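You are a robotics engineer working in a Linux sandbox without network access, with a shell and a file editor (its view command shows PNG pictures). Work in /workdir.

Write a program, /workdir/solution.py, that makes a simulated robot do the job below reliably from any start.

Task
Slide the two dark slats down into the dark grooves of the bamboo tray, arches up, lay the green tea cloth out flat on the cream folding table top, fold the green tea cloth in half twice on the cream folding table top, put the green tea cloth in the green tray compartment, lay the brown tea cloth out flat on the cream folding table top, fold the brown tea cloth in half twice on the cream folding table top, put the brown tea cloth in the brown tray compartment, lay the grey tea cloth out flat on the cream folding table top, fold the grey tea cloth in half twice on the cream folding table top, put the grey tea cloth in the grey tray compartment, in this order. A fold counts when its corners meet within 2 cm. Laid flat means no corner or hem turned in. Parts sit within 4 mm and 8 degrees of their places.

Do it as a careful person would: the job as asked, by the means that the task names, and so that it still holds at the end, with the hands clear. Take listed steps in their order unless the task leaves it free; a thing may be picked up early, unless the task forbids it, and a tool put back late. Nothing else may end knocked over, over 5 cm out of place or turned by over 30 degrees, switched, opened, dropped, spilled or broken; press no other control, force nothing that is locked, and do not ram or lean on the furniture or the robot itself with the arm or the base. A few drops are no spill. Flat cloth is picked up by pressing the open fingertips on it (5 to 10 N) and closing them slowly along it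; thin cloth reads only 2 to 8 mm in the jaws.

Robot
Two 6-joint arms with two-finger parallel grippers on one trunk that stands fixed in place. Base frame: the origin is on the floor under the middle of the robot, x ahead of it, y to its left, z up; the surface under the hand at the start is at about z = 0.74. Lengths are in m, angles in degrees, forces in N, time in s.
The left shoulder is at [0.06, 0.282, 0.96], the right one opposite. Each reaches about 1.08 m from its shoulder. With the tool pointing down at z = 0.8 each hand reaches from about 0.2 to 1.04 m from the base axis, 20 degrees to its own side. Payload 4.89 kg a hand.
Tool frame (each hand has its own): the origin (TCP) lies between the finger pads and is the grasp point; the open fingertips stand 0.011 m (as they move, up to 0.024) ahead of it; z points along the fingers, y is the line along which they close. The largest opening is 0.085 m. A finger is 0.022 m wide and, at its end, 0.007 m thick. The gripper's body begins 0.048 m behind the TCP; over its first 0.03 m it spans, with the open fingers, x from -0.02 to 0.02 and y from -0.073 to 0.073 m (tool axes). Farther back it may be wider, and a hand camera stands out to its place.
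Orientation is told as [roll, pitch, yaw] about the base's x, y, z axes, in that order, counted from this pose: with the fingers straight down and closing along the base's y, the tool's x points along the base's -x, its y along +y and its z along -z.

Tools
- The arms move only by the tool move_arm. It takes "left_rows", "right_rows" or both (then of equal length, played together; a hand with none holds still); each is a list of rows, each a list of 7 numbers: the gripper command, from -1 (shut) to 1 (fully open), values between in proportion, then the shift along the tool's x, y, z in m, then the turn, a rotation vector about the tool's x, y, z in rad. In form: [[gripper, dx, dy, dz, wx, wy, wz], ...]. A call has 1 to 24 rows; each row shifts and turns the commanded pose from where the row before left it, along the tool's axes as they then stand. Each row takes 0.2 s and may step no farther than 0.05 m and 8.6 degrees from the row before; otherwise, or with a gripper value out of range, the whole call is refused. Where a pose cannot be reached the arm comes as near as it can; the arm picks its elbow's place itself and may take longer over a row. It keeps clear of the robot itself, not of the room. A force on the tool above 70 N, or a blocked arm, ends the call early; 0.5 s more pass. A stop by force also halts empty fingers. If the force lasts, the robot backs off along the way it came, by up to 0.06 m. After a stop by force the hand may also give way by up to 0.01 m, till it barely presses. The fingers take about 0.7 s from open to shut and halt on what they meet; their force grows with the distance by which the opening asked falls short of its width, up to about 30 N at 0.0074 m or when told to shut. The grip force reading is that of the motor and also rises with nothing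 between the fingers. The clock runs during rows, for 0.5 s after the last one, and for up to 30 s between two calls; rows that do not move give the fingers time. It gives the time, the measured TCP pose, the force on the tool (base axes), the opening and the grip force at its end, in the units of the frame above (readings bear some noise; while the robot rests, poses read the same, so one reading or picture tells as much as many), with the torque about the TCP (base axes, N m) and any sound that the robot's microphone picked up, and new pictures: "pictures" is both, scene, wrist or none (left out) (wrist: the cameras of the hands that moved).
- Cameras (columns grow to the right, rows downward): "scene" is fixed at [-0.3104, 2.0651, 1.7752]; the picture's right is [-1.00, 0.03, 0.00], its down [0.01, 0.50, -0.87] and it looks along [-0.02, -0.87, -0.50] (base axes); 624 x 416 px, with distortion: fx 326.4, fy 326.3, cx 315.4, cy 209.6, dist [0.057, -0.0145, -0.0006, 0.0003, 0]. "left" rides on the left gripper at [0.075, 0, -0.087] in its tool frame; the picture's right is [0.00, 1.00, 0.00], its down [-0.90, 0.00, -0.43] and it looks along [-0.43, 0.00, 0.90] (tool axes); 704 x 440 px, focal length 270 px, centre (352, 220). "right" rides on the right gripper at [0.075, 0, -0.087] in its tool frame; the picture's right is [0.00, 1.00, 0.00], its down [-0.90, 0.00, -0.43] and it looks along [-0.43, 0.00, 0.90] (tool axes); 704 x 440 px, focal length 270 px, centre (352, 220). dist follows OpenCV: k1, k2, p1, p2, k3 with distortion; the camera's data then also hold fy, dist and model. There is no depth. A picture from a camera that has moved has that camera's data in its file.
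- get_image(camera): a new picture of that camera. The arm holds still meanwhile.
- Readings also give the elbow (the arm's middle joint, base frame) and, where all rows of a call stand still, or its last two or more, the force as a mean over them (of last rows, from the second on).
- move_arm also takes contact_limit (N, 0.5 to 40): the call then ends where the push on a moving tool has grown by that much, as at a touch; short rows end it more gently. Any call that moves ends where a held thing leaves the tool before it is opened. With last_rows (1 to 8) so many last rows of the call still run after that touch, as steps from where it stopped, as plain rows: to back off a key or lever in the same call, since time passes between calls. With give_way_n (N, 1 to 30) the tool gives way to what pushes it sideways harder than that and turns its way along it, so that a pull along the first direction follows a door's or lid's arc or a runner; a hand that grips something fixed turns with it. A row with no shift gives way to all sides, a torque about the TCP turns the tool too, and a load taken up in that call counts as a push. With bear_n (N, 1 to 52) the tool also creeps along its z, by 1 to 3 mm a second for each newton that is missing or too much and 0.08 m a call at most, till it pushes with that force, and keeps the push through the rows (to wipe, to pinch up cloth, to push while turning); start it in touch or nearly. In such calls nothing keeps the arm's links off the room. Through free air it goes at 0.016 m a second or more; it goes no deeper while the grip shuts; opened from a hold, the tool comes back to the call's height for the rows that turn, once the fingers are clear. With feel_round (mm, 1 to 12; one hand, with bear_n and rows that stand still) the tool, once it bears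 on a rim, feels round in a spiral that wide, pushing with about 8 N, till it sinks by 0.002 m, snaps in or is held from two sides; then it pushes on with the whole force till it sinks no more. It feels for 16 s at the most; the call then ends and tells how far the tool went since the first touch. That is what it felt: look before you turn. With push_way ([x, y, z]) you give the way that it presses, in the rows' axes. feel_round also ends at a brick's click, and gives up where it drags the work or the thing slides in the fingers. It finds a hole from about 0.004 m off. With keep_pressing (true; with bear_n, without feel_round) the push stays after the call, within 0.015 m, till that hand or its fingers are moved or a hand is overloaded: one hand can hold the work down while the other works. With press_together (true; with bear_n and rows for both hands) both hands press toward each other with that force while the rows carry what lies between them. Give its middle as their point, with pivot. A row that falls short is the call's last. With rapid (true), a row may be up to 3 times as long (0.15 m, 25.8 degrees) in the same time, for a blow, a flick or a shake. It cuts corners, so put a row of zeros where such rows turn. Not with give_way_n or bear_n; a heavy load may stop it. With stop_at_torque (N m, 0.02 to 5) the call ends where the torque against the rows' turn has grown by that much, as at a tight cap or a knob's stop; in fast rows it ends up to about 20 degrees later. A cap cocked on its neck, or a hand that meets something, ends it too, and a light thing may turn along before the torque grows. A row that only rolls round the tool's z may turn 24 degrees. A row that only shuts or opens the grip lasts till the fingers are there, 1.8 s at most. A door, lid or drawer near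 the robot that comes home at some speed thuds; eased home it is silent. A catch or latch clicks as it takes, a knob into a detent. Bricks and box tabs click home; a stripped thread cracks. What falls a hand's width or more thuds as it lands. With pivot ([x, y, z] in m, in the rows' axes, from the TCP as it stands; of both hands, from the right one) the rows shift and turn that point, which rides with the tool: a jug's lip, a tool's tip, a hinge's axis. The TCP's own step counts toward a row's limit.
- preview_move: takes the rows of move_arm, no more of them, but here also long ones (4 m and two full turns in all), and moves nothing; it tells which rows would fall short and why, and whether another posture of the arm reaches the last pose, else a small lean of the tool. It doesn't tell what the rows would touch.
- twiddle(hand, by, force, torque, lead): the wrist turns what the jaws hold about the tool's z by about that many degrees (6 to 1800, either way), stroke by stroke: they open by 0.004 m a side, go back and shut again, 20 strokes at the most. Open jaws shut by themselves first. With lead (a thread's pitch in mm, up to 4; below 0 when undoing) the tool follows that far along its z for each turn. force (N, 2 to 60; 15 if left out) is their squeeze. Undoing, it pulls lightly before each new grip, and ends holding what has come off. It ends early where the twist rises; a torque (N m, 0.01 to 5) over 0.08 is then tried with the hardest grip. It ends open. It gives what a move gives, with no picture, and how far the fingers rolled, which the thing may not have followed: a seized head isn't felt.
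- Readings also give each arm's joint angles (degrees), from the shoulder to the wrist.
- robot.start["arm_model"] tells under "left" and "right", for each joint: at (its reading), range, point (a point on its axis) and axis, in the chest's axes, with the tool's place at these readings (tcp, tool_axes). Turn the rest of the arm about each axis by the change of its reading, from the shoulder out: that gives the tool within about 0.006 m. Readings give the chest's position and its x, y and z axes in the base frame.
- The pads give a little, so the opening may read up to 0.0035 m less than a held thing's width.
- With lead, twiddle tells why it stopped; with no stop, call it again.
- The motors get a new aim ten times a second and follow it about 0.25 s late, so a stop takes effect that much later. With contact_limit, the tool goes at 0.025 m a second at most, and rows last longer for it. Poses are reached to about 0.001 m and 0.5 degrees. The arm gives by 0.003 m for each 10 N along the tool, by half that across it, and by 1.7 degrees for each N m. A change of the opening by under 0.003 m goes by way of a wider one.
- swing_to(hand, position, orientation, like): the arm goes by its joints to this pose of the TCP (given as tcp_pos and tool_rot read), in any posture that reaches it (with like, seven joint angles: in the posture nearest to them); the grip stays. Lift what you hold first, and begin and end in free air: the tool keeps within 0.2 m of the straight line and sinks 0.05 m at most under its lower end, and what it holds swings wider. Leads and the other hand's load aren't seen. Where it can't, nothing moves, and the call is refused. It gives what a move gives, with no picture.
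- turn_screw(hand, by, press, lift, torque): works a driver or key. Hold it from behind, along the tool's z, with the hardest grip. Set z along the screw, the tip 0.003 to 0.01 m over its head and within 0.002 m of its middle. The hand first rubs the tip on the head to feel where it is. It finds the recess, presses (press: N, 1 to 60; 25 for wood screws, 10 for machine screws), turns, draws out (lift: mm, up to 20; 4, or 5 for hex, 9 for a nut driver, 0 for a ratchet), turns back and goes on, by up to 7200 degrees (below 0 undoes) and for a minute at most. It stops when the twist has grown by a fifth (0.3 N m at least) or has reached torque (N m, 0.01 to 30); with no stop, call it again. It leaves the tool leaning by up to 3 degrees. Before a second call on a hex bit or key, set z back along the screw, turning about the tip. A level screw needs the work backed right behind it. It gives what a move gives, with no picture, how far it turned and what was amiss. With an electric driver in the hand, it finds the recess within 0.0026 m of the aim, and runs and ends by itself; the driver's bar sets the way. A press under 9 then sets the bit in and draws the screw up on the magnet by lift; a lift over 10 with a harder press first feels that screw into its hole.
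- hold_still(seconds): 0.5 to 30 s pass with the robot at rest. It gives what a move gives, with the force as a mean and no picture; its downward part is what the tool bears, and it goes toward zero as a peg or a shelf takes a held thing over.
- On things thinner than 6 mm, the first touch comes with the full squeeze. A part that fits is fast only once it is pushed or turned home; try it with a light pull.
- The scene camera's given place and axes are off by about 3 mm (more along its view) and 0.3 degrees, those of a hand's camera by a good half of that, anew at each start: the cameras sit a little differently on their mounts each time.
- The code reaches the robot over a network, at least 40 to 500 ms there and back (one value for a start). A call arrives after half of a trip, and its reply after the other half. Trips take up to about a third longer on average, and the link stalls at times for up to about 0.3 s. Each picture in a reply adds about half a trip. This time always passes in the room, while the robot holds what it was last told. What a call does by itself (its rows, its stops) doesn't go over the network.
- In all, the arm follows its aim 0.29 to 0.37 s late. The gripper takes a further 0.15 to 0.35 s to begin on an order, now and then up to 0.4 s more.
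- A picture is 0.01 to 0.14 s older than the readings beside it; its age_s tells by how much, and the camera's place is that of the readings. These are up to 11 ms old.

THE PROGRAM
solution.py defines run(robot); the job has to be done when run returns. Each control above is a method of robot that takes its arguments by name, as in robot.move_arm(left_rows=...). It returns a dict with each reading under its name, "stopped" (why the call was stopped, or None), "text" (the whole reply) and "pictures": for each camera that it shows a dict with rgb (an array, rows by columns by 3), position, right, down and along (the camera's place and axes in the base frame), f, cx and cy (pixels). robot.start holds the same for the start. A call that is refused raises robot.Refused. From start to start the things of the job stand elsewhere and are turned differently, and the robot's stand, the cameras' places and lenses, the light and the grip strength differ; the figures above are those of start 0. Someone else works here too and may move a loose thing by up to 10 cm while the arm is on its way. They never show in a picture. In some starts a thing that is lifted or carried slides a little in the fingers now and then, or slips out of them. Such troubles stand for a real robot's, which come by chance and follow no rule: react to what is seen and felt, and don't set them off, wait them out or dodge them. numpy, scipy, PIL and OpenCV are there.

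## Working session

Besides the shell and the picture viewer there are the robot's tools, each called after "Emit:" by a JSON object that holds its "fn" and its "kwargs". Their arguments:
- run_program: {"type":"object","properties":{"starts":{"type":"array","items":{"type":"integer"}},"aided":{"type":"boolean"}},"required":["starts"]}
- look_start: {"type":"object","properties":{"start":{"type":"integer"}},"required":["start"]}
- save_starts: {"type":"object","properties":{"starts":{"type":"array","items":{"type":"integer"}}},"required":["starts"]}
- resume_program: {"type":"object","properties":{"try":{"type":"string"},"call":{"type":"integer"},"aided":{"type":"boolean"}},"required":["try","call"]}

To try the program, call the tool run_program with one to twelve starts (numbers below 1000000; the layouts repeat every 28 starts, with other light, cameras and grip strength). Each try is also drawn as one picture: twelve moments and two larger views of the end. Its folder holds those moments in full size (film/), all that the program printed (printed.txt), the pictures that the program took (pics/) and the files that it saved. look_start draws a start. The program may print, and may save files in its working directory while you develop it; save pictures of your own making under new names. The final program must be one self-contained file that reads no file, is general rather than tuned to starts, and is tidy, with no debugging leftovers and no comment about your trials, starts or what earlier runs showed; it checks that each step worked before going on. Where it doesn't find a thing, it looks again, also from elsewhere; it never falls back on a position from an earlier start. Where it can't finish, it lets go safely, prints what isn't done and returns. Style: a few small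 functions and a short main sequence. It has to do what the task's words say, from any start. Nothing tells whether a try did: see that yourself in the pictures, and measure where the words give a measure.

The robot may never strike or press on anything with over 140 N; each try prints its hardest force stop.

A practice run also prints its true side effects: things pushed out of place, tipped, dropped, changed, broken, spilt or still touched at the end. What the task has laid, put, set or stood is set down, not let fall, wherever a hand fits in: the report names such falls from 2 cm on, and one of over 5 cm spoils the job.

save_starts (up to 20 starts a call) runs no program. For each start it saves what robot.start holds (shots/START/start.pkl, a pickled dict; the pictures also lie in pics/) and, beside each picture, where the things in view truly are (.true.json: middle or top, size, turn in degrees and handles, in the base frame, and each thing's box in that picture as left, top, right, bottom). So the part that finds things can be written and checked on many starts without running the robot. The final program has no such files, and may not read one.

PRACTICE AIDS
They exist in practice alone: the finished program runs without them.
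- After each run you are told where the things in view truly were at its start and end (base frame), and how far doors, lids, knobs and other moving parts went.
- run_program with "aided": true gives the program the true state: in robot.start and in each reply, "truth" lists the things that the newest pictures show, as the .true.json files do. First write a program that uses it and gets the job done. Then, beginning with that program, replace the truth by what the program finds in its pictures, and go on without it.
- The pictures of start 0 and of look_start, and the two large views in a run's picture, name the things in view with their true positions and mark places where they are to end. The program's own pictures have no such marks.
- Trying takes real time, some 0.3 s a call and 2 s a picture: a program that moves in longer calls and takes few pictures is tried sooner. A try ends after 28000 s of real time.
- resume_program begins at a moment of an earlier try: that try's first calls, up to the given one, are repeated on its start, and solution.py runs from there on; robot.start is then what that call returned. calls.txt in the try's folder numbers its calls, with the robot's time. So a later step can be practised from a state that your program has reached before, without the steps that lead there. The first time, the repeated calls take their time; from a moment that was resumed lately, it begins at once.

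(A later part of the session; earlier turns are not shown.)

```bash
cd /workdir; ls dev; wc -l dev/*.py; cat build.sh
```

```text
dbg.py
e1.py
e10.py
e11.py
e12.py
e13.py
e2.py
e3.py
e4.py
e5.py
e6.py
e7.py
e8.py
e9.py
lib0.py
old_p4.py
p0_motion.py
p1_view.py
p1b_survey.py
p2_scene.py
p3_clothsee.py
p4_cloth.py
p5_fold.py
    55 dev/dbg.py
    28 dev/e1.py
    45 dev/e10.py
    40 dev/e11.py
    13 dev/e12.py
    34 dev/e13.py
    40 dev/e2.py
    23 dev/e3.py
   140 dev/e4.py
    56 dev/e5.py
    67 dev/e6.py
    11 dev/e7.py
    54 dev/e8.py
    87 dev/e9.py
    96 dev/lib0.py
   215 dev/old_p4.py
   213 dev/p0_motion.py
   140 dev/p1_view.py
   199 dev/p1b_survey.py
    92 dev/p2_scene.py
    78 dev/p3_clothsee.py
   370 dev/p4_cloth.py
    65 dev/p5_fold.py
  2161 total
#!/bin/bash
# build.sh tail.py : debug build
cat dev/p[0-9]*.py dev/dbg.py "$@" > solution.py && python3 -m py_compile solution.py
```

```bash
cd /workdir; cat dev/p0_motion.py dev/p1_view.py
```

```text
from itertools import combinations, product, takewhile

import cv2
import numpy as np
from scipy import ndimage, optimize
from scipy.spatial.transform import Rotation

TABLE_Z = 0.74
UP = np.array([0., 0., 1.])
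SHOULDER = {'left': np.array([0.06, 0.42, 0.96]), 'right': np.array([0.06, -0.42, 0.96])}
HAND_DOWN = np.diag([-1., 1., -1.])
TIP = 0.024                         # shut fingertips ahead of the TCP
OPEN = 0.085
ARM_SPAN = 0.805                    # shoulder to wrist, short of a straight elbow


class Trouble(Exception):
    """A step cannot be finished."""


# ---------------------------------------------------------------- geometry
# A pose is [x, y, z, yaw, lean x, lean y]: the place of the shut fingertips, the turn
# of the hand about the vertical and the lean of the fingers from it, in degrees.

def heading(degrees):
    return np.array([np.cos(np.radians(degrees)), np.sin(np.radians(degrees))])


def bearing(v):
    return np.degrees(np.arctan2(v[1], v[0]))


def wrap(degrees, period=360):
    return (degrees + period / 2) % period - period / 2


def unit(v):
    return v / max(np.linalg.norm(v), 1e-9)


def dist(a, b):
    return np.linalg.norm(np.asarray(a)[:2] - np.asarray(b)[:2])


def pose(xy, height, yaw, lean=(0, 0)):
    return np.array([xy[0], xy[1], TABLE_Z + height, yaw, lean[0], lean[1]], float)


def raised(p, by):
    return p + [0, 0, by, 0, 0, 0]


def axes(p):
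    lean, turn = (cv2.Rodrigues(np.radians(v))[0] for v in ([p[5], -p[4], 0.], [0., 0., p[3]]))
    return lean @ turn @ HAND_DOWN


def tcp(p):
    return p[:3] - TIP * axes(p)[:, 2]


def wrist(hand, p):
    """The direction of the arm's plane, and the place of the wrist's first joint."""
    z = axes(p)[:, 2]
    middle = p[:3] - (0.242 + TIP) * z
    way = middle - SHOULDER[hand]
    offset = np.degrees(np.arcsin(min(1, 0.134 / np.hypot(*way[:2]))))
    azimuth = bearing(way) + (offset if hand == 'left' else -offset)
    out = np.append(heading(azimuth), 0)
    return azimuth, middle - 0.1 * unit(out * -z[2] + UP * (z @ out))


def arm_plane(hand, p):
    """The direction of the arm's plane, and the wrist's distance from the shoulder in it."""
    azimuth, joint = wrist(hand, p)
    joint = joint - SHOULDER[hand]
    return azimuth, np.hypot(joint[:2] @ heading(azimuth), joint[2])


def balls(hand, p, gap):
    """Middles and radii of balls that cover the hand, its camera and its wrist."""
    finger = [(gap / 2 + 0.003, -0.012, 0.012), (gap / 2 + 0.005, -0.032, 0.014), (gap / 2 + 0.012, -0.055, 0.02),
              (0.04, -0.09, 0.03)]
    local = np.array([(0, side * y, z, radius) for side in (1, -1) for y, z, radius in finger]
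                     + [(0.075, 0, -0.115, 0.038), (0, 0, -0.13, 0.05), (0, 0, -0.19, 0.05), (0, 0, -0.26, 0.055)])
    return np.vstack([p[:3] + local[:, :3] @ axes(p).T, wrist(hand, p)[1]]), np.append(local[:, 3], 0.055)


def room_between(poses, gap):
    (a, ra), (b, rb) = (balls(hand, poses[hand], gap) for hand in SHOULDER)
    return (np.linalg.norm(a[:, None] - b, axis=2) - ra[:, None] - rb).min()


def reaches(hand, p):
    azimuth, span = arm_plane(hand, p)
    return span <= ARM_SPAN + 1e-3 and abs(p[3] - azimuth) < 172


def in_reach(hand, p):
    """The pose with the fingers leaning outward as far as the arm needs to get there."""
    p = np.array(p, float)
    out = unit(p[:2] - SHOULDER[hand][:2])
    while arm_plane(hand, p)[1] > ARM_SPAN:
        if p[4:] @ out < (45 if p[2] < TABLE_Z + 0.05 else 55):
            p[4:] += out
        else:
            p[:2] -= 0.002 * out
    azimuth = arm_plane(hand, p)[0]
    p[3] = np.clip(p[3], azimuth - 171, azimuth + 171)
    return p


# ---------------------------------------------------------------- arms

class Arms:
    """Turns poses into rows of move_arm and keeps the newest readings."""

    def __init__(self, robot):
        self.robot, self.reply = robot, robot.start
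        self.aim = {hand: np.zeros(6) for hand in SHOULDER}
        self.aim = {hand: self.where(hand) for hand in SHOULDER}
        self.gap = {hand: self.width(hand) if self.width(hand) > 0.012 else 0. for hand in SHOULDER}
        self.calls = 0  #dbg

    def where(self, hand):
        turn = Rotation.from_euler('xyz', self.reply[hand + '_tool_rot'], degrees=True)
        z = -turn.apply(UP)
        lean = unit(z[:2]) * np.degrees(np.arccos(np.clip(-z[2], -1, 1)))
        yaw = (Rotation.from_rotvec([-lean[1], lean[0], 0], degrees=True) * turn).as_rotvec(degrees=True)[2]
        yaw = self.aim[hand][3] + wrap(yaw - self.aim[hand][3])
        return np.r_[self.reply[hand + '_tcp_pos'] + TIP * z, yaw, lean]

    def force(self, hand):
        return np.array(self.reply[hand + '_ft_force'])

    def width(self, hand):
        return self.reply[hand + '_width']

    def picture(self, hand):
        self.calls += 1  #dbg
        return self.robot.get_image(camera=hand)['pictures'][hand]

    def play(self, paths, gaps=None, rest=0, **options):
        """Runs one pose a row for each hand; gaps are the openings, one or one a row. False if stopped."""
        paths = {hand: list(path) + [path[-1]] * rest for hand, path in paths.items()}
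        count = len(next(iter(paths.values())))
        gaps = {hand: np.broadcast_to((gaps or {}).get(hand, self.gap[hand]), count) for hand in paths}
        for first in range(0, count, 24):
            rows = {}
            for hand, path in paths.items():
                rows[hand + '_rows'] = []
                for p, gap in zip(path[first:first + 24], gaps[hand][first:]):
                    was = axes(self.aim[hand]).T
                    row = np.r_[np.clip(2 * gap / OPEN - 1, -1, 1), was @ (tcp(p) - tcp(self.aim[hand])),
                                Rotation.from_matrix(was @ axes(p)).as_rotvec()]
                    rows[hand + '_rows'].append(row.tolist())
                    self.aim[hand], self.gap[hand] = np.array(p), gap
            t0, s0 = time.time(), self.reply['time_s']  #dbg
            self.reply = self.robot.move_arm(**rows, **options)
            log_call(self, paths, rows, t0, s0)  #dbg
            off = {hand: np.linalg.norm(self.where(hand)[:3] - self.aim[hand][:3]) for hand in paths}
            failed = self.reply['stopped'] or (max(off.values()) > 0.02 and 'bear_n' not in options)
            for hand in paths:
                settled = rest and first + 24 >= count and np.linalg.norm(self.force(hand)) < 2.5
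                if failed or 'bear_n' in options or (settled and off[hand] > 0.002):
                    self.aim[hand] = self.where(hand)
            if failed:
                return False
        return True

    def move(self, ways, gaps=None, step=0.045, turn=8., **options):
        """Takes each hand through its list of poses, both in step."""
        paths = {hand: [self.aim[hand]] for hand in ways}
        for goals in zip(*ways.values()):
            ends = {hand: (paths[hand][-1], in_reach(hand, goal)) for hand, goal in zip(ways, goals)}
            count = max(int(max(np.linalg.norm(tcp(b) - tcp(a)) / step, np.linalg.norm(b[3:] - a[3:]) / turn)) + 1
                        for a, b in ends.values())
            for hand, (a, b) in ends.items():
                paths[hand] += [in_reach(hand, a + (b - a) * k / count) for k in range(1, count + 1)]
        limit = (0.14, 24) if options.get('rapid') else (0.048, 8.3)
        rows = {hand: [] for hand in ways}
        for k in range(1, len(next(iter(paths.values())))):
            parts = max(int(max(np.linalg.norm(tcp(p[k]) - tcp(p[k - 1])) / limit[0],
                                np.linalg.norm(p[k][3:] - p[k - 1][3:]) / limit[1])) + 1 for p in paths.values())
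            for hand, p in paths.items():
                rows[hand] += list(np.linspace(p[k - 1], p[k], parts + 1)[1:])
        return self.play(rows, gaps, **options)

    def travel(self, goals, gaps=None, clear=0.11):
        """Brings empty hands to their poses, over everything that stands on the table."""
        ways = {}
        for hand, goal in goals.items():
            here = self.aim[hand]
            ways[hand] = [raised(p, max(0, TABLE_Z + clear - p[2])) for p in (here, goal)]
        for _ in range(2):
            if any(self.aim[hand][2] < TABLE_Z + clear - 0.005 for hand in goals):
                self.move({hand: way[:1] for hand, way in ways.items()})
            if self.move({hand: way[1:] for hand, way in ways.items()}, gaps, step=0.07, turn=17, rapid=True, rest=2):
                return True
        return False

    def settle(self, hand, goal):
        """Goes to the pose and trims away the error that long moves gather."""
        for _ in range(4):
            if not self.move({hand: [goal]}, step=0.03, rest=1):
                return False
            self.aim[hand] = self.where(hand)
            if dist(self.aim[hand], goal) < 0.0005:
                break
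        return True

    def grip(self, hands, gap):
        self.play({hand: [self.aim[hand]] for hand in hands}, {hand: gap for hand in hands})


# ---------------------------------------------------------------- pictures

CAMERA_PLACE = np.array([0.075, 0, -0.087])
OWN_FINGERS = np.array([[0, 440], [0, 385], [70, 335], [165, 322], [190, 305], [226, 248], [266, 248], [266, 300],
                        [240, 365], [250, 400], [280, 372], [424, 372], [454, 400], [464, 365], [438, 300],
                        [438, 248], [478, 248], [514, 305], [539, 322], [634, 335], [704, 385], [704, 440]])

# Red and blue against green, as logarithms, with the table top as white.
TINTS = {'cream': (0, 0), 'green': (-0.36, -0.25), 'brown': (0.37, -0.17), 'grey': (-0.05, 0.105), 'blue': (-0.27, 0.25),
         'bamboo': (0.2, -0.47)}


def project(pic, points):
    rel = points - pic['position']
    depth = np.maximum(rel @ pic['along'], 1e-3)
    return np.stack([pic['cx'] + pic['f'] * (rel @ pic['right']) / depth,
                     pic['cy'] + pic['f'] * (rel @ pic['down']) / depth], -1) - 0.5


def viewpoint(hand, xy, height, yaw, tilt=-10):
    """The pose from which the camera, that high, has xy in the middle of the picture's free part."""
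    p = pose((0, 0), 0, yaw, tilt * heading(yaw))
    camera = np.append(xy - height * np.tan(np.radians(tilt + 10)) * heading(yaw), TABLE_Z + height)
    p[:3] = camera - axes(p) @ (CAMERA_PLACE - TIP * UP)
    while arm_plane(hand, p)[1] > ARM_SPAN:
        p[:2] -= 0.005 * unit(p[:2] - SHOULDER[hand][:2])
    return p


def hidden(pic, arms, hand):
    """The pixels that the hand's own open fingers and the other hand cover."""
    mask = cv2.fillPoly(np.zeros(pic['rgb'].shape[:2], np.uint8), [OWN_FINGERS], 1)
    other = 'left' if hand == 'right' else 'right'
    p, half = arms.where(other), arms.width(other) / 2
    blocks = [((-0.014, 0.014), (-half - 0.012, half + 0.012), (-0.04, 0.002)),
              ((-0.022, 0.022), (-0.075, 0.075), (-0.11, -0.045)),
              ((-0.06, 0.06), (-0.07, 0.07), (-0.34, -0.11)),
              ((0.03, 0.105), (-0.03, 0.03), (-0.16, -0.095))]
    for block in blocks:
        corners = p[:3] + np.stack(np.meshgrid(*block), -1).reshape(-1, 3) @ axes(p).T
        corners = corners[(corners - pic['position']) @ pic['along'] > 0.02]
        if len(corners) > 2:
            cv2.fillConvexPoly(mask, cv2.convexHull(project(pic, corners).astype(np.int32)), 1)
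    return mask


class Plan:
    """A picture redrawn as a map of a level plane, with the base's x to the right and y downward."""

    def __init__(self, pic, covered, centre, half, height=0.002, cell=0.001):
        self.origin, self.cell = np.asarray(centre)[:2] - half, cell
        steps = np.arange(int(2 * half / cell)) * cell
        self.xy = self.origin + np.stack(np.meshgrid(steps, steps), -1)
        pixels = project(pic, np.dstack([self.xy, np.full(self.xy.shape[:2], TABLE_Z + height)])).astype(np.float32)
        self.rgb = cv2.remap(np.asarray(pic['rgb'], np.float32), pixels, None, cv2.INTER_LINEAR)
        self.seen = cv2.remap(1 - covered, pixels, None, cv2.INTER_NEAREST) > 0
        free = np.asarray(pic['rgb'])[covered == 0][::7]
        white = np.median(free[free.min(1) >= np.percentile(free.min(1), 90)], 0)
        shade = np.log((cv2.GaussianBlur(self.rgb, (0, 0), 0.7) + 3) / np.float32(white + 3))
        self.dark, self.hue = -shade.mean(2), shade[..., ::2] - shade[..., 1:2]

    def tint(self, name):
        """The cells whose colour is nearer to that one than to the others."""
        nearest = np.argmin([np.linalg.norm(self.hue - np.float32(tint), axis=2) for tint in TINTS.values()], 0)
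        return self.seen & (nearest == list(TINTS).index(name))

    def dyed(self, name):
        """The cells that have more of that colour than of the table's."""
        tint = np.float32(TINTS[name])
        return self.seen & (cv2.GaussianBlur(self.hue @ tint / (tint @ tint), (0, 0), 1) > 0.45)

    def at(self, layer, xy):
        cells = (np.asarray(xy) - self.origin) / self.cell
        return ndimage.map_coordinates(layer, [cells[..., 1].ravel(), cells[..., 0].ravel()],
                                       order=1).reshape(cells.shape[:-1])

    def outline(self, mask):
        contours = cv2.findContours(mask.astype(np.uint8), cv2.RETR_EXTERNAL, cv2.CHAIN_APPROX_NONE)[0]
        return self.origin + max(contours, key=cv2.contourArea)[:, 0] * self.cell


class Box:
    """A level rectangle: its middle, the bearing of its first side and its two sizes."""

    def __init__(self, centre, angle, size):
        self.centre, self.angle, self.size = np.array(centre[:2], float), angle, np.array(size, float)
        self.axes = np.array([heading(angle), heading(angle + 90)])

    def place(self, first, second):
        return self.centre + np.multiply.outer(first, self.axes[0]) + np.multiply.outer(second, self.axes[1])

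    def local(self, xy):
        return (xy - self.centre) @ self.axes.T

    def holds(self, xy, margin=0.):
        return np.all(np.abs(self.local(xy)) < self.size / 2 + margin, -1)


def box_round(points, angle):
    """The smallest box round the points, with its first side within 45 degrees of the angle."""
    angle += wrap(cv2.minAreaRect((points * 1000).astype(np.float32))[2] - angle, 90)
    frame = Box((0, 0), angle, (0, 0))
    low, high = frame.local(points).min(0), frame.local(points).max(0)
    return Box(frame.place(*(low + high) / 2), angle, high - low)


def disc(radius):
    return cv2.getStructuringElement(cv2.MORPH_ELLIPSE, (2 * radius + 1, 2 * radius + 1))


def grown(mask, radius):
    return cv2.dilate(mask.astype(np.uint8), disc(radius)) > 0


def largest(mask):
    labels, count = ndimage.label(mask)
    return labels == 1 + np.argmax(np.bincount(labels.ravel())[1:]) if count else mask > 0


def blob(mask, bridge, speck=1):
    """The largest patch of the mask, with specks left out and gaps bridged, by radii in cells."""
    mask = cv2.morphologyEx(mask.astype(np.uint8), cv2.MORPH_OPEN, disc(speck))
    return largest(cv2.morphologyEx(mask, cv2.MORPH_CLOSE, disc(bridge)))


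def cluster(mask, reach, speck=1):
    """The largest group of patches that lie within twice that many cells of each other."""
    mask = cv2.morphologyEx(mask.astype(np.uint8), cv2.MORPH_OPEN, disc(speck))
    return largest(ndimage.distance_transform_edt(1 - mask) < reach) & (mask > 0)


def look(arms, hand, xy, height, yaw, half, level=0.002, cell=0.001, others=None):
    """The plan round xy, at that level over the table, from a camera that high."""
    arms.travel({hand: viewpoint(hand, xy, height, yaw), **(others or {})}, {hand: OPEN})
    pic = arms.picture(hand)
    plan = Plan(pic, hidden(pic, arms, hand), xy, half, level, cell)
    plan.name = keep(hand, pic=pic, cov=np.packbits(hidden(pic, arms, hand)), args=(xy, half, level, cell))  #dbg
    return plan
```

```bash
cd /workdir; cat dev/p1b_survey.py dev/dbg.py
```

```text
# ---------------------------------------------------------------- the tray and the table

COLOURS = ('green', 'brown', 'grey')
TRAY = (0.182, 0.502)
FLOOR = 0.007                       # of the tray, over the table
PAD = (0.145, 0.135)                # the coloured patch in a compartment
PITCH = 0.165                       # from one compartment to the next
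TABLE = (1.2, 0.69)
OVERHEAD = 0.26                     # slats and grooves are seen from the same height, so that the camera's errors cancel
AWAY = pose((0.6, 0.36), 0.3, -60)  # where the left hand waits while the right one surveys


def patches(plan, mask, least, speck=1):
    """The cells of each patch of the mask that has at least that area."""
    labels, count = ndimage.label(cv2.morphologyEx(mask.astype(np.uint8), cv2.MORPH_OPEN, disc(speck)))
    return [labels == k for k in 1 + np.flatnonzero(np.bincount(labels.ravel())[1:] * plan.cell ** 2 > least)]


def find_pads(plan):
    """The boxes of the coloured patches that are seen whole within the tray's bamboo, by colour."""
    pads = {}
    for hole in patches(plan, plan.seen & ~plan.tint('bamboo'), 0.85 * np.prod(PAD), 5):
        hue = np.median(plan.hue[hole], 0)
        points = plan.xy[blob(hole & (np.linalg.norm(plan.hue - hue, axis=2) < 0.14), 2, 2)]
        box = box_round(points, 0) if len(points) else None
        if box and np.allclose(sorted(box.size), sorted(PAD), atol=0.008):
            pads[min(COLOURS, key=lambda colour: np.linalg.norm(hue - TINTS[colour]))] = Box(points.mean(0), box.angle, PAD)
    return pads


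def tray_angle(a, b):
    """The bearing across the tray, given two points along it, such that its second axis points to the robot."""
    return bearing((a - b) * np.sign(np.linalg.norm(b) - np.linalg.norm(a))) - 90


def find_tray(arms, scene):
    """Finds the tray, first roughly by its bamboo and then from above, and the order of its compartments."""
    pic = arms.picture('right')
    plan = Plan(pic, hidden(pic, arms, 'right'), arms.aim['right'], 0.5, FLOOR, 0.002)
    for elsewhere in product((0.55, 0.72), (-0.25, -0.05, -0.45)):
        bamboo = cluster(plan.tint('bamboo'), 8)
        xy, angle = np.array(elsewhere), 0
        if bamboo.sum() * plan.cell ** 2 > 0.006:
            box = box_round(plan.xy[bamboo], 0)
            xy, angle = box.centre, tray_angle(box.centre, box.centre + 0.01 * box.axes[np.argmax(box.size)])
        plan = look(arms, 'right', xy, 0.42, angle, 0.45, FLOOR, 0.0015, {'left': AWAY})
        pads = {colour: pad.centre for colour, pad in find_pads(plan).items()}
        if len(pads) == 3:
            ends = max(combinations(pads.values(), 2), key=lambda pair: dist(*pair))
            scene.tray = Box(np.mean(ends, 0), tray_angle(*ends), TRAY)
            scene.places = {colour: PITCH * round(scene.tray.local(xy)[1] / PITCH) for colour, xy in pads.items()}
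            return
    raise Trouble('the tray is not to be seen')


def sight_tray(arms, scene, along):
    """Looks straight down on the tray at that place along it, and corrects its box by the empty compartments there."""
    colours = [colour for colour, place in scene.places.items() if abs(place - along) < 0.75 * PITCH]
    for height in (OVERHEAD, 0.42, OVERHEAD, OVERHEAD, 0.5, OVERHEAD):
        tray = scene.tray
        plan = look(arms, 'right', tray.place(0, along), height, tray.angle, 0.75 * height, FLOOR)
        pads = find_pads(plan)
        if all(colour in pads for colour in colours):
            middles = [pads[colour].centre for colour in colours]
            angle = tray_angle(*middles) if len(colours) > 1 else tray.angle + wrap(pads[colours[0]].angle - tray.angle, 90)
            scene.tray = Box(np.mean(middles, 0) - along * heading(angle + 90), angle, TRAY)
            log(plan.name, 'tray', scene.tray.centre * 1000, scene.tray.angle)  #dbg
            if height == OVERHEAD and dist(scene.tray.place(0, along), tray.place(0, along)) < 0.008:
                return plan
    raise Trouble("the tray's compartments are not to be seen")


def find_table(arms, scene):
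    """Finds the table's front edge, to the left of the tray."""
    tray = scene.tray
    for along in (0.4, 0.5, 0.3):
        plan = look(arms, 'left', tray.place(along, 0.2), 0.46, tray.angle - 180, 0.5, 0., 0.002)
        top = blob(plan.seen & (plan.dark < 0.7), 4, 3)
        lines = tray.place(*np.meshgrid(along + np.linspace(-0.15, 0.25, 40), np.arange(0.65, 0.1, -0.002), indexing='ij'))
        edge = lines[np.arange(40), np.argmax(plan.at(top * 1., lines) > 0.5, 1)]
        dx, dy, *point = cv2.fitLine(np.float32(edge * 1000), cv2.DIST_L1, 0, 0.01, 0.001).ravel()
        line = Box(np.array(point) / 1000, tray.angle + wrap(bearing((dx, dy)) - tray.angle, 180), (2, 0.008))
        if np.sum(line.holds(edge) & (plan.at(plan.seen * 1., edge + 0.015 * tray.axes[1]) > 0.5)) > 20:
            end = line.local(tray.centre)[0] - TRAY[0] / 2 - 0.02
            scene.table = Box(line.place(end + TABLE[0] / 2, -TABLE[1] / 2 - 0.003), line.angle, TABLE)
            return
    raise Trouble("the table's edge is not to be seen")


# ---------------------------------------------------------------- the slats

SLAT = 0.168                        # its length
SLAT_GRIP = 0.027                   # the height at which a standing slat is gripped
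SLAT_GAP = 0.018


def reddish(plan):
    return plan.seen & (cv2.GaussianBlur(plan.hue @ np.float32([1, 0.5]), (0, 0), 0.6) > 0.09)


def find_slats(plan, tray):
    """Boxes round the long dark red things that lie outside the tray."""
    boxes = []
    for cells in patches(plan, reddish(plan) & ~tray.holds(plan.xy), 0.0005):
        points = plan.xy[cells]
        frame = Box((0, 0), tray.angle + wrap(bearing(np.linalg.eigh(np.cov(points.T))[1][:, 1]) - tray.angle, 180), (0, 0))
        low, high = np.percentile(frame.local(points), (0.2, 99.8), 0)
        boxes.append(Box(frame.place(*(low + high) / 2), frame.angle, high - low))
    return [box for box in boxes if abs(box.size[0] - SLAT) < 0.025 and box.size[1] < 0.09]


def sight_slat(arms, scene):
    """Finds a slat that is still outside the tray, and looks at it from straight above."""
    tray = scene.tray
    elsewhere = [tray.place(*place) for place in ((0, 0.31), (0.15, 0.31), (0.1, 0), (0, 0.4))]
    slat = None
    for _ in range(8):
        if slat:
            xy, plan = slat.centre, look(arms, 'right', slat.centre, OVERHEAD, tray.angle, 0.16, 0.025, 0.0005)
        elif elsewhere:
            xy, plan = tray.centre, look(arms, 'right', elsewhere.pop(0), 0.38, tray.angle, 0.3, 0.022)
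        else:
            break
        slat = min(find_slats(plan, tray), key=lambda box: dist(box.centre, xy), default=None)
        log(plan.name, 'slat', slat and (tray.local(slat.centre) * 1000, round(slat.angle, 1), slat.size * 1000))  #dbg
        if slat and dist(slat.centre, xy) < 0.005 and slat.size[1] < 0.014:
            return slat
    raise Trouble('no standing slat is to be seen')


def has_slat(arms):
    return 0.003 < arms.width('right') < 0.008


def take_slat(arms, grip):
    """Grips the slat by its arch and draws it up; False if it isn't there any more."""
    arms.travel({'right': grip}, {'right': SLAT_GAP})
    arms.settle('right', raised(grip, 0.028))
    if arms.move({'right': [grip]}, step=0.005, contact_limit=5):
        arms.grip(['right'], 0)
        if has_slat(arms):
            arms.move({'right': [raised(grip, 0.02)]}, step=0.01)
            arms.move({'right': [raised(grip, 0.055)]}, step=0.025)
    if not has_slat(arms) or arms.gap['right']:
        arms.grip(['right'], SLAT_GAP)
    return not arms.gap['right']


def slat_in_hand(arms):
    """Where the camera sees the middle of the held slat, along and across the hand; None if it doesn't."""
    here, pic = arms.where('right'), arms.picture('right')
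    hand = Box(here, here[3], (0, 0))
    covered = np.zeros(pic['rgb'].shape[:2], np.uint8)
    covered[235:] = 1
    plan = Plan(pic, covered, hand.place(-0.065, 0), 0.05, here[2] - TABLE_Z + 0.008, 0.0002)
    keep('held', pic=pic)  #dbg
    local = hand.local(plan.xy)
    points = local[blob(reddish(plan) & (np.abs(local[..., 1]) < 0.009) & (local[..., 0] < -0.04), 3, 3)]
    return np.array([points[:, 0].min() + SLAT / 2 - 0.0007, points[:, 1].mean()]) if len(points) > 1000 else None


def set_slat(arms, place):
    """Feels for the way in, a little to either end if need be, and pushes the slat down; True once it is down."""
    arms.move({'right': [pose(place, arms.aim['right'][2] - TABLE_Z, place[3])]}, step=0.035)
    for shift in (0, 0.0012, -0.0012, 0.0025, -0.0025, 0.004, -0.004):
        aim = shifted(place, shift * heading(place[3]))
        arms.settle('right', raised(aim, 0.032))
        if not has_slat(arms):
            return False
        log('set', shift, (arms.where('right') - aim)[:4] * (1000, 1000, 1000, 1))  #dbg
        if arms.move({'right': [raised(aim, 0.014)]}, step=0.002, contact_limit=3):
            arms.play({'right': [arms.aim['right']] * 12}, bear_n=6)
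            log('pushed', (arms.where('right') - aim)[:4] * (1000, 1000, 1000, 1))  #dbg
            if arms.where('right')[2] < place[2] + 0.006:
                return has_slat(arms)
    return False


def slat_in(plan, tray, along):
    return plan.at(reddish(plan) * 1., tray.place(np.linspace(-0.07, 0.07, 20), along)).mean() > 0.8


def seat_slat(arms, scene, along):
    """Slides a slat down into the pair of grooves at that place along the tray."""
    is_down = False
    for _ in range(6):
        if slat_in(sight_tray(arms, scene, along), scene.tray, along) and is_down:
            return
        slat = sight_slat(arms, scene)
        grip = pose(slat.centre, SLAT_GRIP, slat.angle)
        if take_slat(arms, grip):
            is_down = set_slat(arms, pose(scene.tray.place(0, along), SLAT_GRIP + FLOOR - 0.002, scene.tray.angle))
            if not is_down and has_slat(arms):
                arms.move({'right': [raised(arms.aim['right'], 0.045)]}, step=0.02)
                set_slat(arms, grip)
            arms.grip(['right'], SLAT_GAP)
    raise Trouble('a slat does not go into its grooves')
import os, re, sys, time, pickle
np.set_printoptions(precision=3, suppress=True, linewidth=200)
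_LOG = [None, 0]
def START(): return int(re.search(r'start(\d+)', os.getcwd()).group(1))
def log(*a):
    if _LOG[0] is None: _LOG[0] = open('log.txt', 'w', buffering=1)
    print(*[round(float(x), 3) if isinstance(x, (float, np.floating)) else x for x in a], file=_LOG[0])
def log_call(s, paths, rows, t0, s0):
    s.calls += 1
    m = f"  #{s.calls} t{s.reply['time_s']:.0f} n{len(list(rows.values())[0])} {s.reply['time_s']-s0:.1f}/{time.time()-t0:.0f}s"
    for h in paths:
        w = s.where(h); e = np.round((w[:3] - s.aim[h][:3]) * 1000).astype(int)
        m += f" {h[0].upper()} {w[0]:.3f} {w[1]:.3f} h{w[2]-TABLE_Z:.3f} y{w[3]:.0f} l{np.hypot(*w[4:]):.0f}" + (f" e{e}" if abs(e).max() > 2 else '') + f" w{s.width(h)*1000:.1f}"
        if np.linalg.norm(s.force(h)) > 2: m += f" F{s.force(h)}"
    n = len(next(iter(paths.values())))
    room = min(room_between({h: paths[h][k] if h in paths else s.aim[h] for h in SHOULDER}, 0.04) for k in range(n))
    if room < 0.0: m += f' ROOM {room:.3f}'
    if s.reply['stopped']: m += ' STOP ' + s.reply['stopped'][11:100]
    log(m)
def keep(tag, **data):
    _LOG[1] += 1
    for v in data.values():
        if isinstance(v, dict) and 'rgb' in v: pass
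    pickle.dump(data, open(f'k{_LOG[1]:03d}_{tag}.pkl', 'wb'))
    return f'k{_LOG[1]:03d}_{tag}'
def draw(name, cloth, marks=(), corners=()):
    pl = cloth.plan; im = pl.rgb * (205 / np.percentile(pl.rgb[pl.seen], 88)); im[~pl.seen] *= 0.6
    im = np.ascontiguousarray(np.clip(im, 0, 255).astype(np.uint8)[..., ::-1])
    P = lambda xy: tuple(int(v) for v in np.round((np.array(xy)[:2] - pl.origin) / pl.cell))
    if cloth.outline is not None:
        for p in cloth.outline[::4]: im[P(p)[1], P(p)[0]] = (0, 255, 255)
    for c in corners:
        col = (0, 0, 255) if c.score > 0.45 else (255, 0, 0)
        cv2.putText(im, f'{min(c.score,.99):.2f}'[1:], P(c.xy + 0.022 * unit(c.xy - cloth.outline.mean(0)) + [-0.014, 0.005]), 0, 0.55, col, 2)
    for m in marks:
        if len(m) == 6:
            c = m[:2] - 0.011 * unit(m[4:]) * min(1, np.hypot(*m[4:]) / 10)
            for sg in (1, -1): q = c + sg * (PINCH / 2 + 0.0035) * heading(m[3] + 90); cv2.line(im, P(q - 0.011 * heading(m[3])), P(q + 0.011 * heading(m[3])), (255, 0, 255), 2)
        else: cv2.circle(im, P(m), 4, (255, 0, 255), 2)
    cv2.imwrite(name + '.jpg', im)
def truth(reply, name): return [x for x in reply['truth'] if x['name'] == name]
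STYLE = 1
def next_style():
    global STYLE
    STYLE = (STYLE + 1) % 3
EASY = 1e9
SHAKE = None
SNAP = True
def snap(arms):
    if SNAP:
        for h in SHOULDER: arms.picture(h)
CAP = 1e9
class Cap(Exception): pass
def check_time(arms):
    if arms.reply['time_s'] > CAP: raise Cap()
```

```bash
cd /workdir; cat dev/p2_scene.py dev/p3_clothsee.py dev/p5_fold.py
```

```text
# ---------------------------------------------------------------- the basket

BASKET = (0.155, 0.52)
RIM = 0.035                         # its height


def plan_work(scene):
    """Picks the place to fold at, where both hands reach, and the basket's two places: on it and aside."""
    table, tray = scene.table, scene.tray
    wall, front = table.local(tray.centre)[0] + tray.size[0] / 2, table.size[1] / 2
    scene.spot = Box(table.place(wall + 0.06 + SIDE / 2, front - 0.07 - SIDE / 2), table.angle, (SIDE, SIDE))
    scene.near, scene.aside = (Box(table.place(wall + gap + BASKET[0] / 2, front - 0.02 - BASKET[1] / 2), table.angle, BASKET)
                               for gap in (0.055, 0.44))
    scene.shelf = Box(table.place(wall - 0.1, 0), table.angle, (0.2, table.size[1]))
    scene.park = {'left': pose(scene.spot.place(0.2, 0.17), 0.22, table.angle - 180),
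                  'right': pose(scene.spot.place(-0.3, -0.08), 0.13, table.angle)}


def find_basket(arms, scene, xy):
    """Looks at the basket from above, and again from over its middle if it lies elsewhere."""
    for _ in range(4):
        plan = look(arms, 'left', xy, 0.46, scene.table.angle - 180, 0.36, RIM, 0.0015)
        blue = cluster(plan.tint('blue') & scene.table.holds(plan.xy, 0.03), 40)
        if blue.any():
            basket = box_round(plan.xy[blue], scene.table.angle)
            log(plan.name, 'basket', scene.table.local(basket.centre), basket.angle, basket.size)  #dbg
            if np.allclose(basket.size, BASKET, atol=0.02) and dist(basket.centre, xy) < 0.06:
                scene.basket = basket
                return plan
            xy = basket.centre
    raise Trouble('the basket is not to be seen')


def slide_basket(arms, scene, goal, side, along):
    """Takes the basket by its left (1) or right (-1) wall and slides it over the table to that box."""
    there = lambda: dist(scene.basket.centre, goal.centre) < 0.02 and abs(scene.basket.angle - goal.angle) < 4
    for _ in range(4):
        if not there():
            grips = [pose(box.place(side * (BASKET[0] / 2 - 0.002), along), RIM - 0.016, box.angle - 90)
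                     for box in (scene.basket, goal)]
            arms.travel({'left': grips[0]}, {'left': 0.02})
            if arms.move({'left': [raised(grips[0], 0.03), grips[0]]}, step=0.03):
                arms.grip(['left'], 0)
                if holding(arms, ['left']):
                    arms.move({'left': grips[1:]}, step=0.025, turn=2)
                    scene.basket = goal
                arms.grip(['left'], 0.02)
        plan = find_basket(arms, scene, scene.basket.centre)
        if there():
            return plan
    raise Trouble('the basket cannot be slid')


def corner_pose(scene, tip):
    """The right hand's pose for pinching up that corner inside the basket, or None."""
    basket = scene.basket
    inward = np.sign(basket.axes @ heading(tip.inward))
    place = basket.local(tip.xy) + inward * (0.014, 0.024)
    if abs(place[1]) < BASKET[1] / 2 - 0.045:
        xy = basket.place(np.clip(place[0], -0.052, 0.052), place[1])
        return next((p for p in (raised(tilted(xy, basket.angle, tilt), 0.004) for tilt in range(0, 20, 3))
                     if reaches('right', p)), None)


def take_from_basket(arms, scene, plan):
    """Pinches up the cloth by its plainest corner; gives the bearing from that corner into the cloth."""
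    cells = blob(plan.tint(scene.colour) & scene.basket.holds(plan.xy, -0.004), 6, 2)
    if cells.sum() * plan.cell ** 2 < 0.002:
        return None
    plan = look(arms, 'right', plan.xy[cells].mean(0), 0.3, scene.basket.angle, 0.2, 0.005, others={'left': scene.park['left']})
    cloth = Cloth(plan, plan.tint(scene.colour) & scene.basket.holds(plan.xy, -0.004))
    if cloth.outline is None:
        return None
    tips = cloth.sharp_points()
    for tip in sorted(tips, key=lambda tip: 0.05 * RANDOM.normal() - tip.score):
        goal = corner_pose(scene, tip)
        if goal is not None:
            draw(plan.name, cloth, [goal], tips); log(plan.name, 'fetch', scene.colour, tip.score)  #dbg
            return tip.inward if pinch(arms, {'right': goal}, gap=0.03) else None


def fetch(arms, scene):
    """Lifts the cloth out of the basket, slides the basket aside and draws the cloth out on the table."""
    for _ in range(4):
        inward = take_from_basket(arms, scene, slide_basket(arms, scene, scene.near, -1, ALONG[0]))
        if inward is not None:
            path = hang(arms, scene, 'right', inward)
            slide_basket(arms, scene, scene.aside, -1, ALONG[1])
            return drag(arms, 'right', path)
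    raise Trouble(f'the {scene.colour} cloth does not come out of the basket')


# ---------------------------------------------------------------- seeing cloth

SIDE = 0.245                        # of a tea cloth
STRIPE = 0.0175                     # from a hem to the stripe along it


class Tip:
    """A point of a cloth's outline; score tells how much it looks like a corner of the cloth itself."""

    def __init__(self, index, xy, inward, angle):
        self.index, self.xy, self.inward, self.angle = index, xy, inward, angle
        self.score, self.held = 0., False


class Cloth:
    """What one picture shows of a cloth, given the cells that have its colour."""

    def __init__(self, plan, cells):
        self.plan, self.mask = plan, ndimage.binary_fill_holes(blob(cells, 7, 2))
        self.area = self.mask.sum() * plan.cell ** 2
        self.outline = plan.outline(self.mask) if self.area > 0.002 else None
        self.depth = cv2.distanceTransform(self.mask.astype(np.uint8), cv2.DIST_L2, 5) * plan.cell
        if self.outline is not None:
            ridges = cv2.morphologyEx(-plan.dark, cv2.MORPH_TOPHAT, disc(7))
            self.stripes = np.clip(ridges / max(0.1, np.percentile(ridges[self.mask], 95)) * 2 - 0.4, 0, 1)

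    def corner_fit(self, xy, inward):
        """How well the picture of a corner, with its stripe, fits near that place and bearing."""
        run = np.arange(0.006, 0.043, 0.004)
        beside = lambda *offsets: np.array([[(a, b) for a in run] for b in offsets])
        edges = [np.concatenate([beside(b), beside(b)[..., ::-1]]) for b in (0.004, -0.004)]
        shifts = np.stack(np.meshgrid(*[np.arange(-0.004, 0.0041, 0.002)] * 2), -1).reshape(-1, 1, 1, 2)
        best = (0, inward)
        for handed, turn, spread in product((1, -1), range(-15, 16, 5), (39, 45, 51)):
            frame = np.array([heading(inward + turn - spread * handed), heading(inward + turn + spread * handed)])
            read = lambda layer, lines: self.plan.at(layer, xy + shifts + lines @ frame)
            inside, outside = (read(self.depth, lines).clip(0, 0.001).mean((1, 2)) * 1000 for lines in edges)
            stripe = read(self.stripes, beside(STRIPE - 0.002, STRIPE + 0.002)).max(1).mean(1)
            plain = 1 - read(self.stripes, beside(0.006, STRIPE + 0.011, STRIPE + 0.02)).mean((1, 2))
            best = max(best, ((inside ** 3 * (1 - outside) ** 2 * stripe ** 2 * plain ** 3).max(), inward + turn))
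        return best

    def point(self, index):
        back, ahead = (self.outline[(index + k) % len(self.outline)] - self.outline[index] for k in (-18, 18))
        angle = (bearing(ahead) - bearing(back)) % 360
        return Tip(index, self.outline[index], bearing(back) + angle / 2, angle)

    def sharp_points(self):
        points = [self.point(k) for k in range(len(self.outline))]
        angles = np.array([point.angle + 1e-6 * point.index for point in points])
        tips = [points[k] for k in np.flatnonzero(angles == ndimage.minimum_filter1d(angles, 31, mode='wrap'))
                if angles[k] < 135]
        for tip in tips:
            tip.score, tip.inward = self.corner_fit(tip.xy, tip.inward)
        return tips

    def corners(self, angle):
        """The box round the cloth, and the points of the outline that lie farthest into its corners, in turn."""
        box = box_round(self.outline, angle)
        return box, [self.point(np.argmax(self.outline @ heading(box.angle + turn))) for turn in (135, 45, -45, -135)]

    def arc(self, a, b):
        """The shorter stretch of the outline between two of its points."""
        low, high = sorted((a.index, b.index))
        return min(self.outline[low:high + 1], np.vstack([self.outline[high:], self.outline[:low + 1]]), key=len)

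    def bow(self, a, b):
        """How far the outline strays from the straight line between two of its points."""
        return np.abs((self.arc(a, b) - a.xy) @ heading(bearing(b.xy - a.xy) + 90)).max()

    def pinch_place(self, xy, across, gap, inset):
        """The place nearest to xy at which both open fingertips, closing along across, stand on cloth."""
        places = xy + np.stack(np.meshgrid(*[np.arange(-0.05, 0.051, 0.0015)] * 2), -1).reshape(-1, 2)
        reach = (gap / 2 + 0.0035) * heading(across)
        depth = np.minimum(*(self.plan.at(self.depth, places + side * reach) for side in (1, -1)))
        return places[np.argmin(np.linalg.norm(places - xy, axis=1) + 20 * np.maximum(0, inset - depth))]


# ---------------------------------------------------------------- folding

def is_rectangle(cloth, angle, size):
    """Whether the layers lie on each other so that they fill a rectangle of that size."""
    if cloth.outline is None:
        return False
    box = box_round(cloth.outline, angle)
    log('rect?', box.size, box.angle, cloth.area / box.size.prod())  #dbg
    return np.all(np.abs(box.size - size) < 0.022) and cloth.area > 0.8 * box.size.prod()


def double(arms, scene, goals, way, force):
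    """Lifts the cloth by the line between the two poses till both halves hang, and lays it down that way."""
    if len(pinch(arms, goals, force=force)) == 2:
        ends = {hand: shifted(p, 0.075 * way, 0.002) for hand, p in goals.items()}
        if (arms.move({hand: [raised(p, 0.13)] for hand, p in goals.items()}, step=0.03)
                and not snap(arms)  #dbg
                and lay(arms, {hand: lay_path(end, way, 0.11) for hand, end in ends.items()})):
            let_go(arms, ends)
            return True
    put_down(arms, scene)
    return False


def fold_first(arms, scene, cloth):
    """Doubles the flat cloth between the middles of its left and right hems."""
    corners = cloth.corners(scene.spot.angle)[1]
    hems = {'right': cloth.arc(corners[0], corners[3]), 'left': cloth.arc(corners[1], corners[2])}
    middles = {hand: hem[np.argmin(np.abs(np.linalg.norm(hem - hem[0], axis=1) - np.linalg.norm(hem - hem[-1], axis=1)))]
               for hand, hem in hems.items()}
    along = unit(middles['left'] - middles['right'])
    goals = edge_poses(scene, {'right': middles['right'] + 0.014 * along, 'left': middles['left'] - 0.014 * along})
    if goals: draw(cloth.plan.name, cloth, list(goals.values()))  #dbg
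    return goals and double(arms, scene, goals, heading(bearing(along) + 90), 7)


def fold_second(arms, scene, cloth):
    """Doubles the strip across its middle, with the hands leaning apart."""
    box = box_round(cloth.outline, scene.spot.angle)
    row = box.place(0, np.arange(-0.1, 0.1, 0.001))
    row = row[cloth.plan.at(cloth.depth, row) > 0.016]
    goals = {'right': tilted(row[0], box.angle + 90, LEANS[0]), 'left': tilted(row[-1], box.angle - 90, LEANS[1])}
    draw(cloth.plan.name, cloth, list(goals.values())); log('room', room_between(goals, PINCH), [reaches(h, p) for h, p in goals.items()])  #dbg
    return double(arms, scene, goals, -box.axes[0], 10)


def take_folded(arms, scene, cloth):
    """Pinches the folded cloth up by the middle of its last fold, with one finger beside it on the table."""
    box = box_round(cloth.outline, scene.spot.angle)
    row = box.place(np.arange(-0.1, 0.1, 0.001), 0)
    edge = row[cloth.plan.at(cloth.depth, row) > 0.0005][0]
    goal = pose(edge + (PINCH / 2 - 0.0045) * box.axes[0], 0.003, box.angle - 90, 4 * box.axes[0])
    draw(cloth.plan.name, cloth, [goal])  #dbg
    arms.travel({'left': scene.park['left']})
    return pinch(arms, {'right': goal}) and arms.move({'right': [raised(goal, 0.19)]}, step=0.03)


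def put_in_tray(arms, scene):
    way = -scene.tray.axes[0]
    path = lay_path(pose(scene.compartments[scene.colour] + 0.042 * way, 0.011, scene.tray.angle - 90), way, 0.1)
    arms.move({'right': [raised(path[0], 0.065)]})
    lay(arms, {'right': path})
    let_go(arms, ['right'], 0.022)
```

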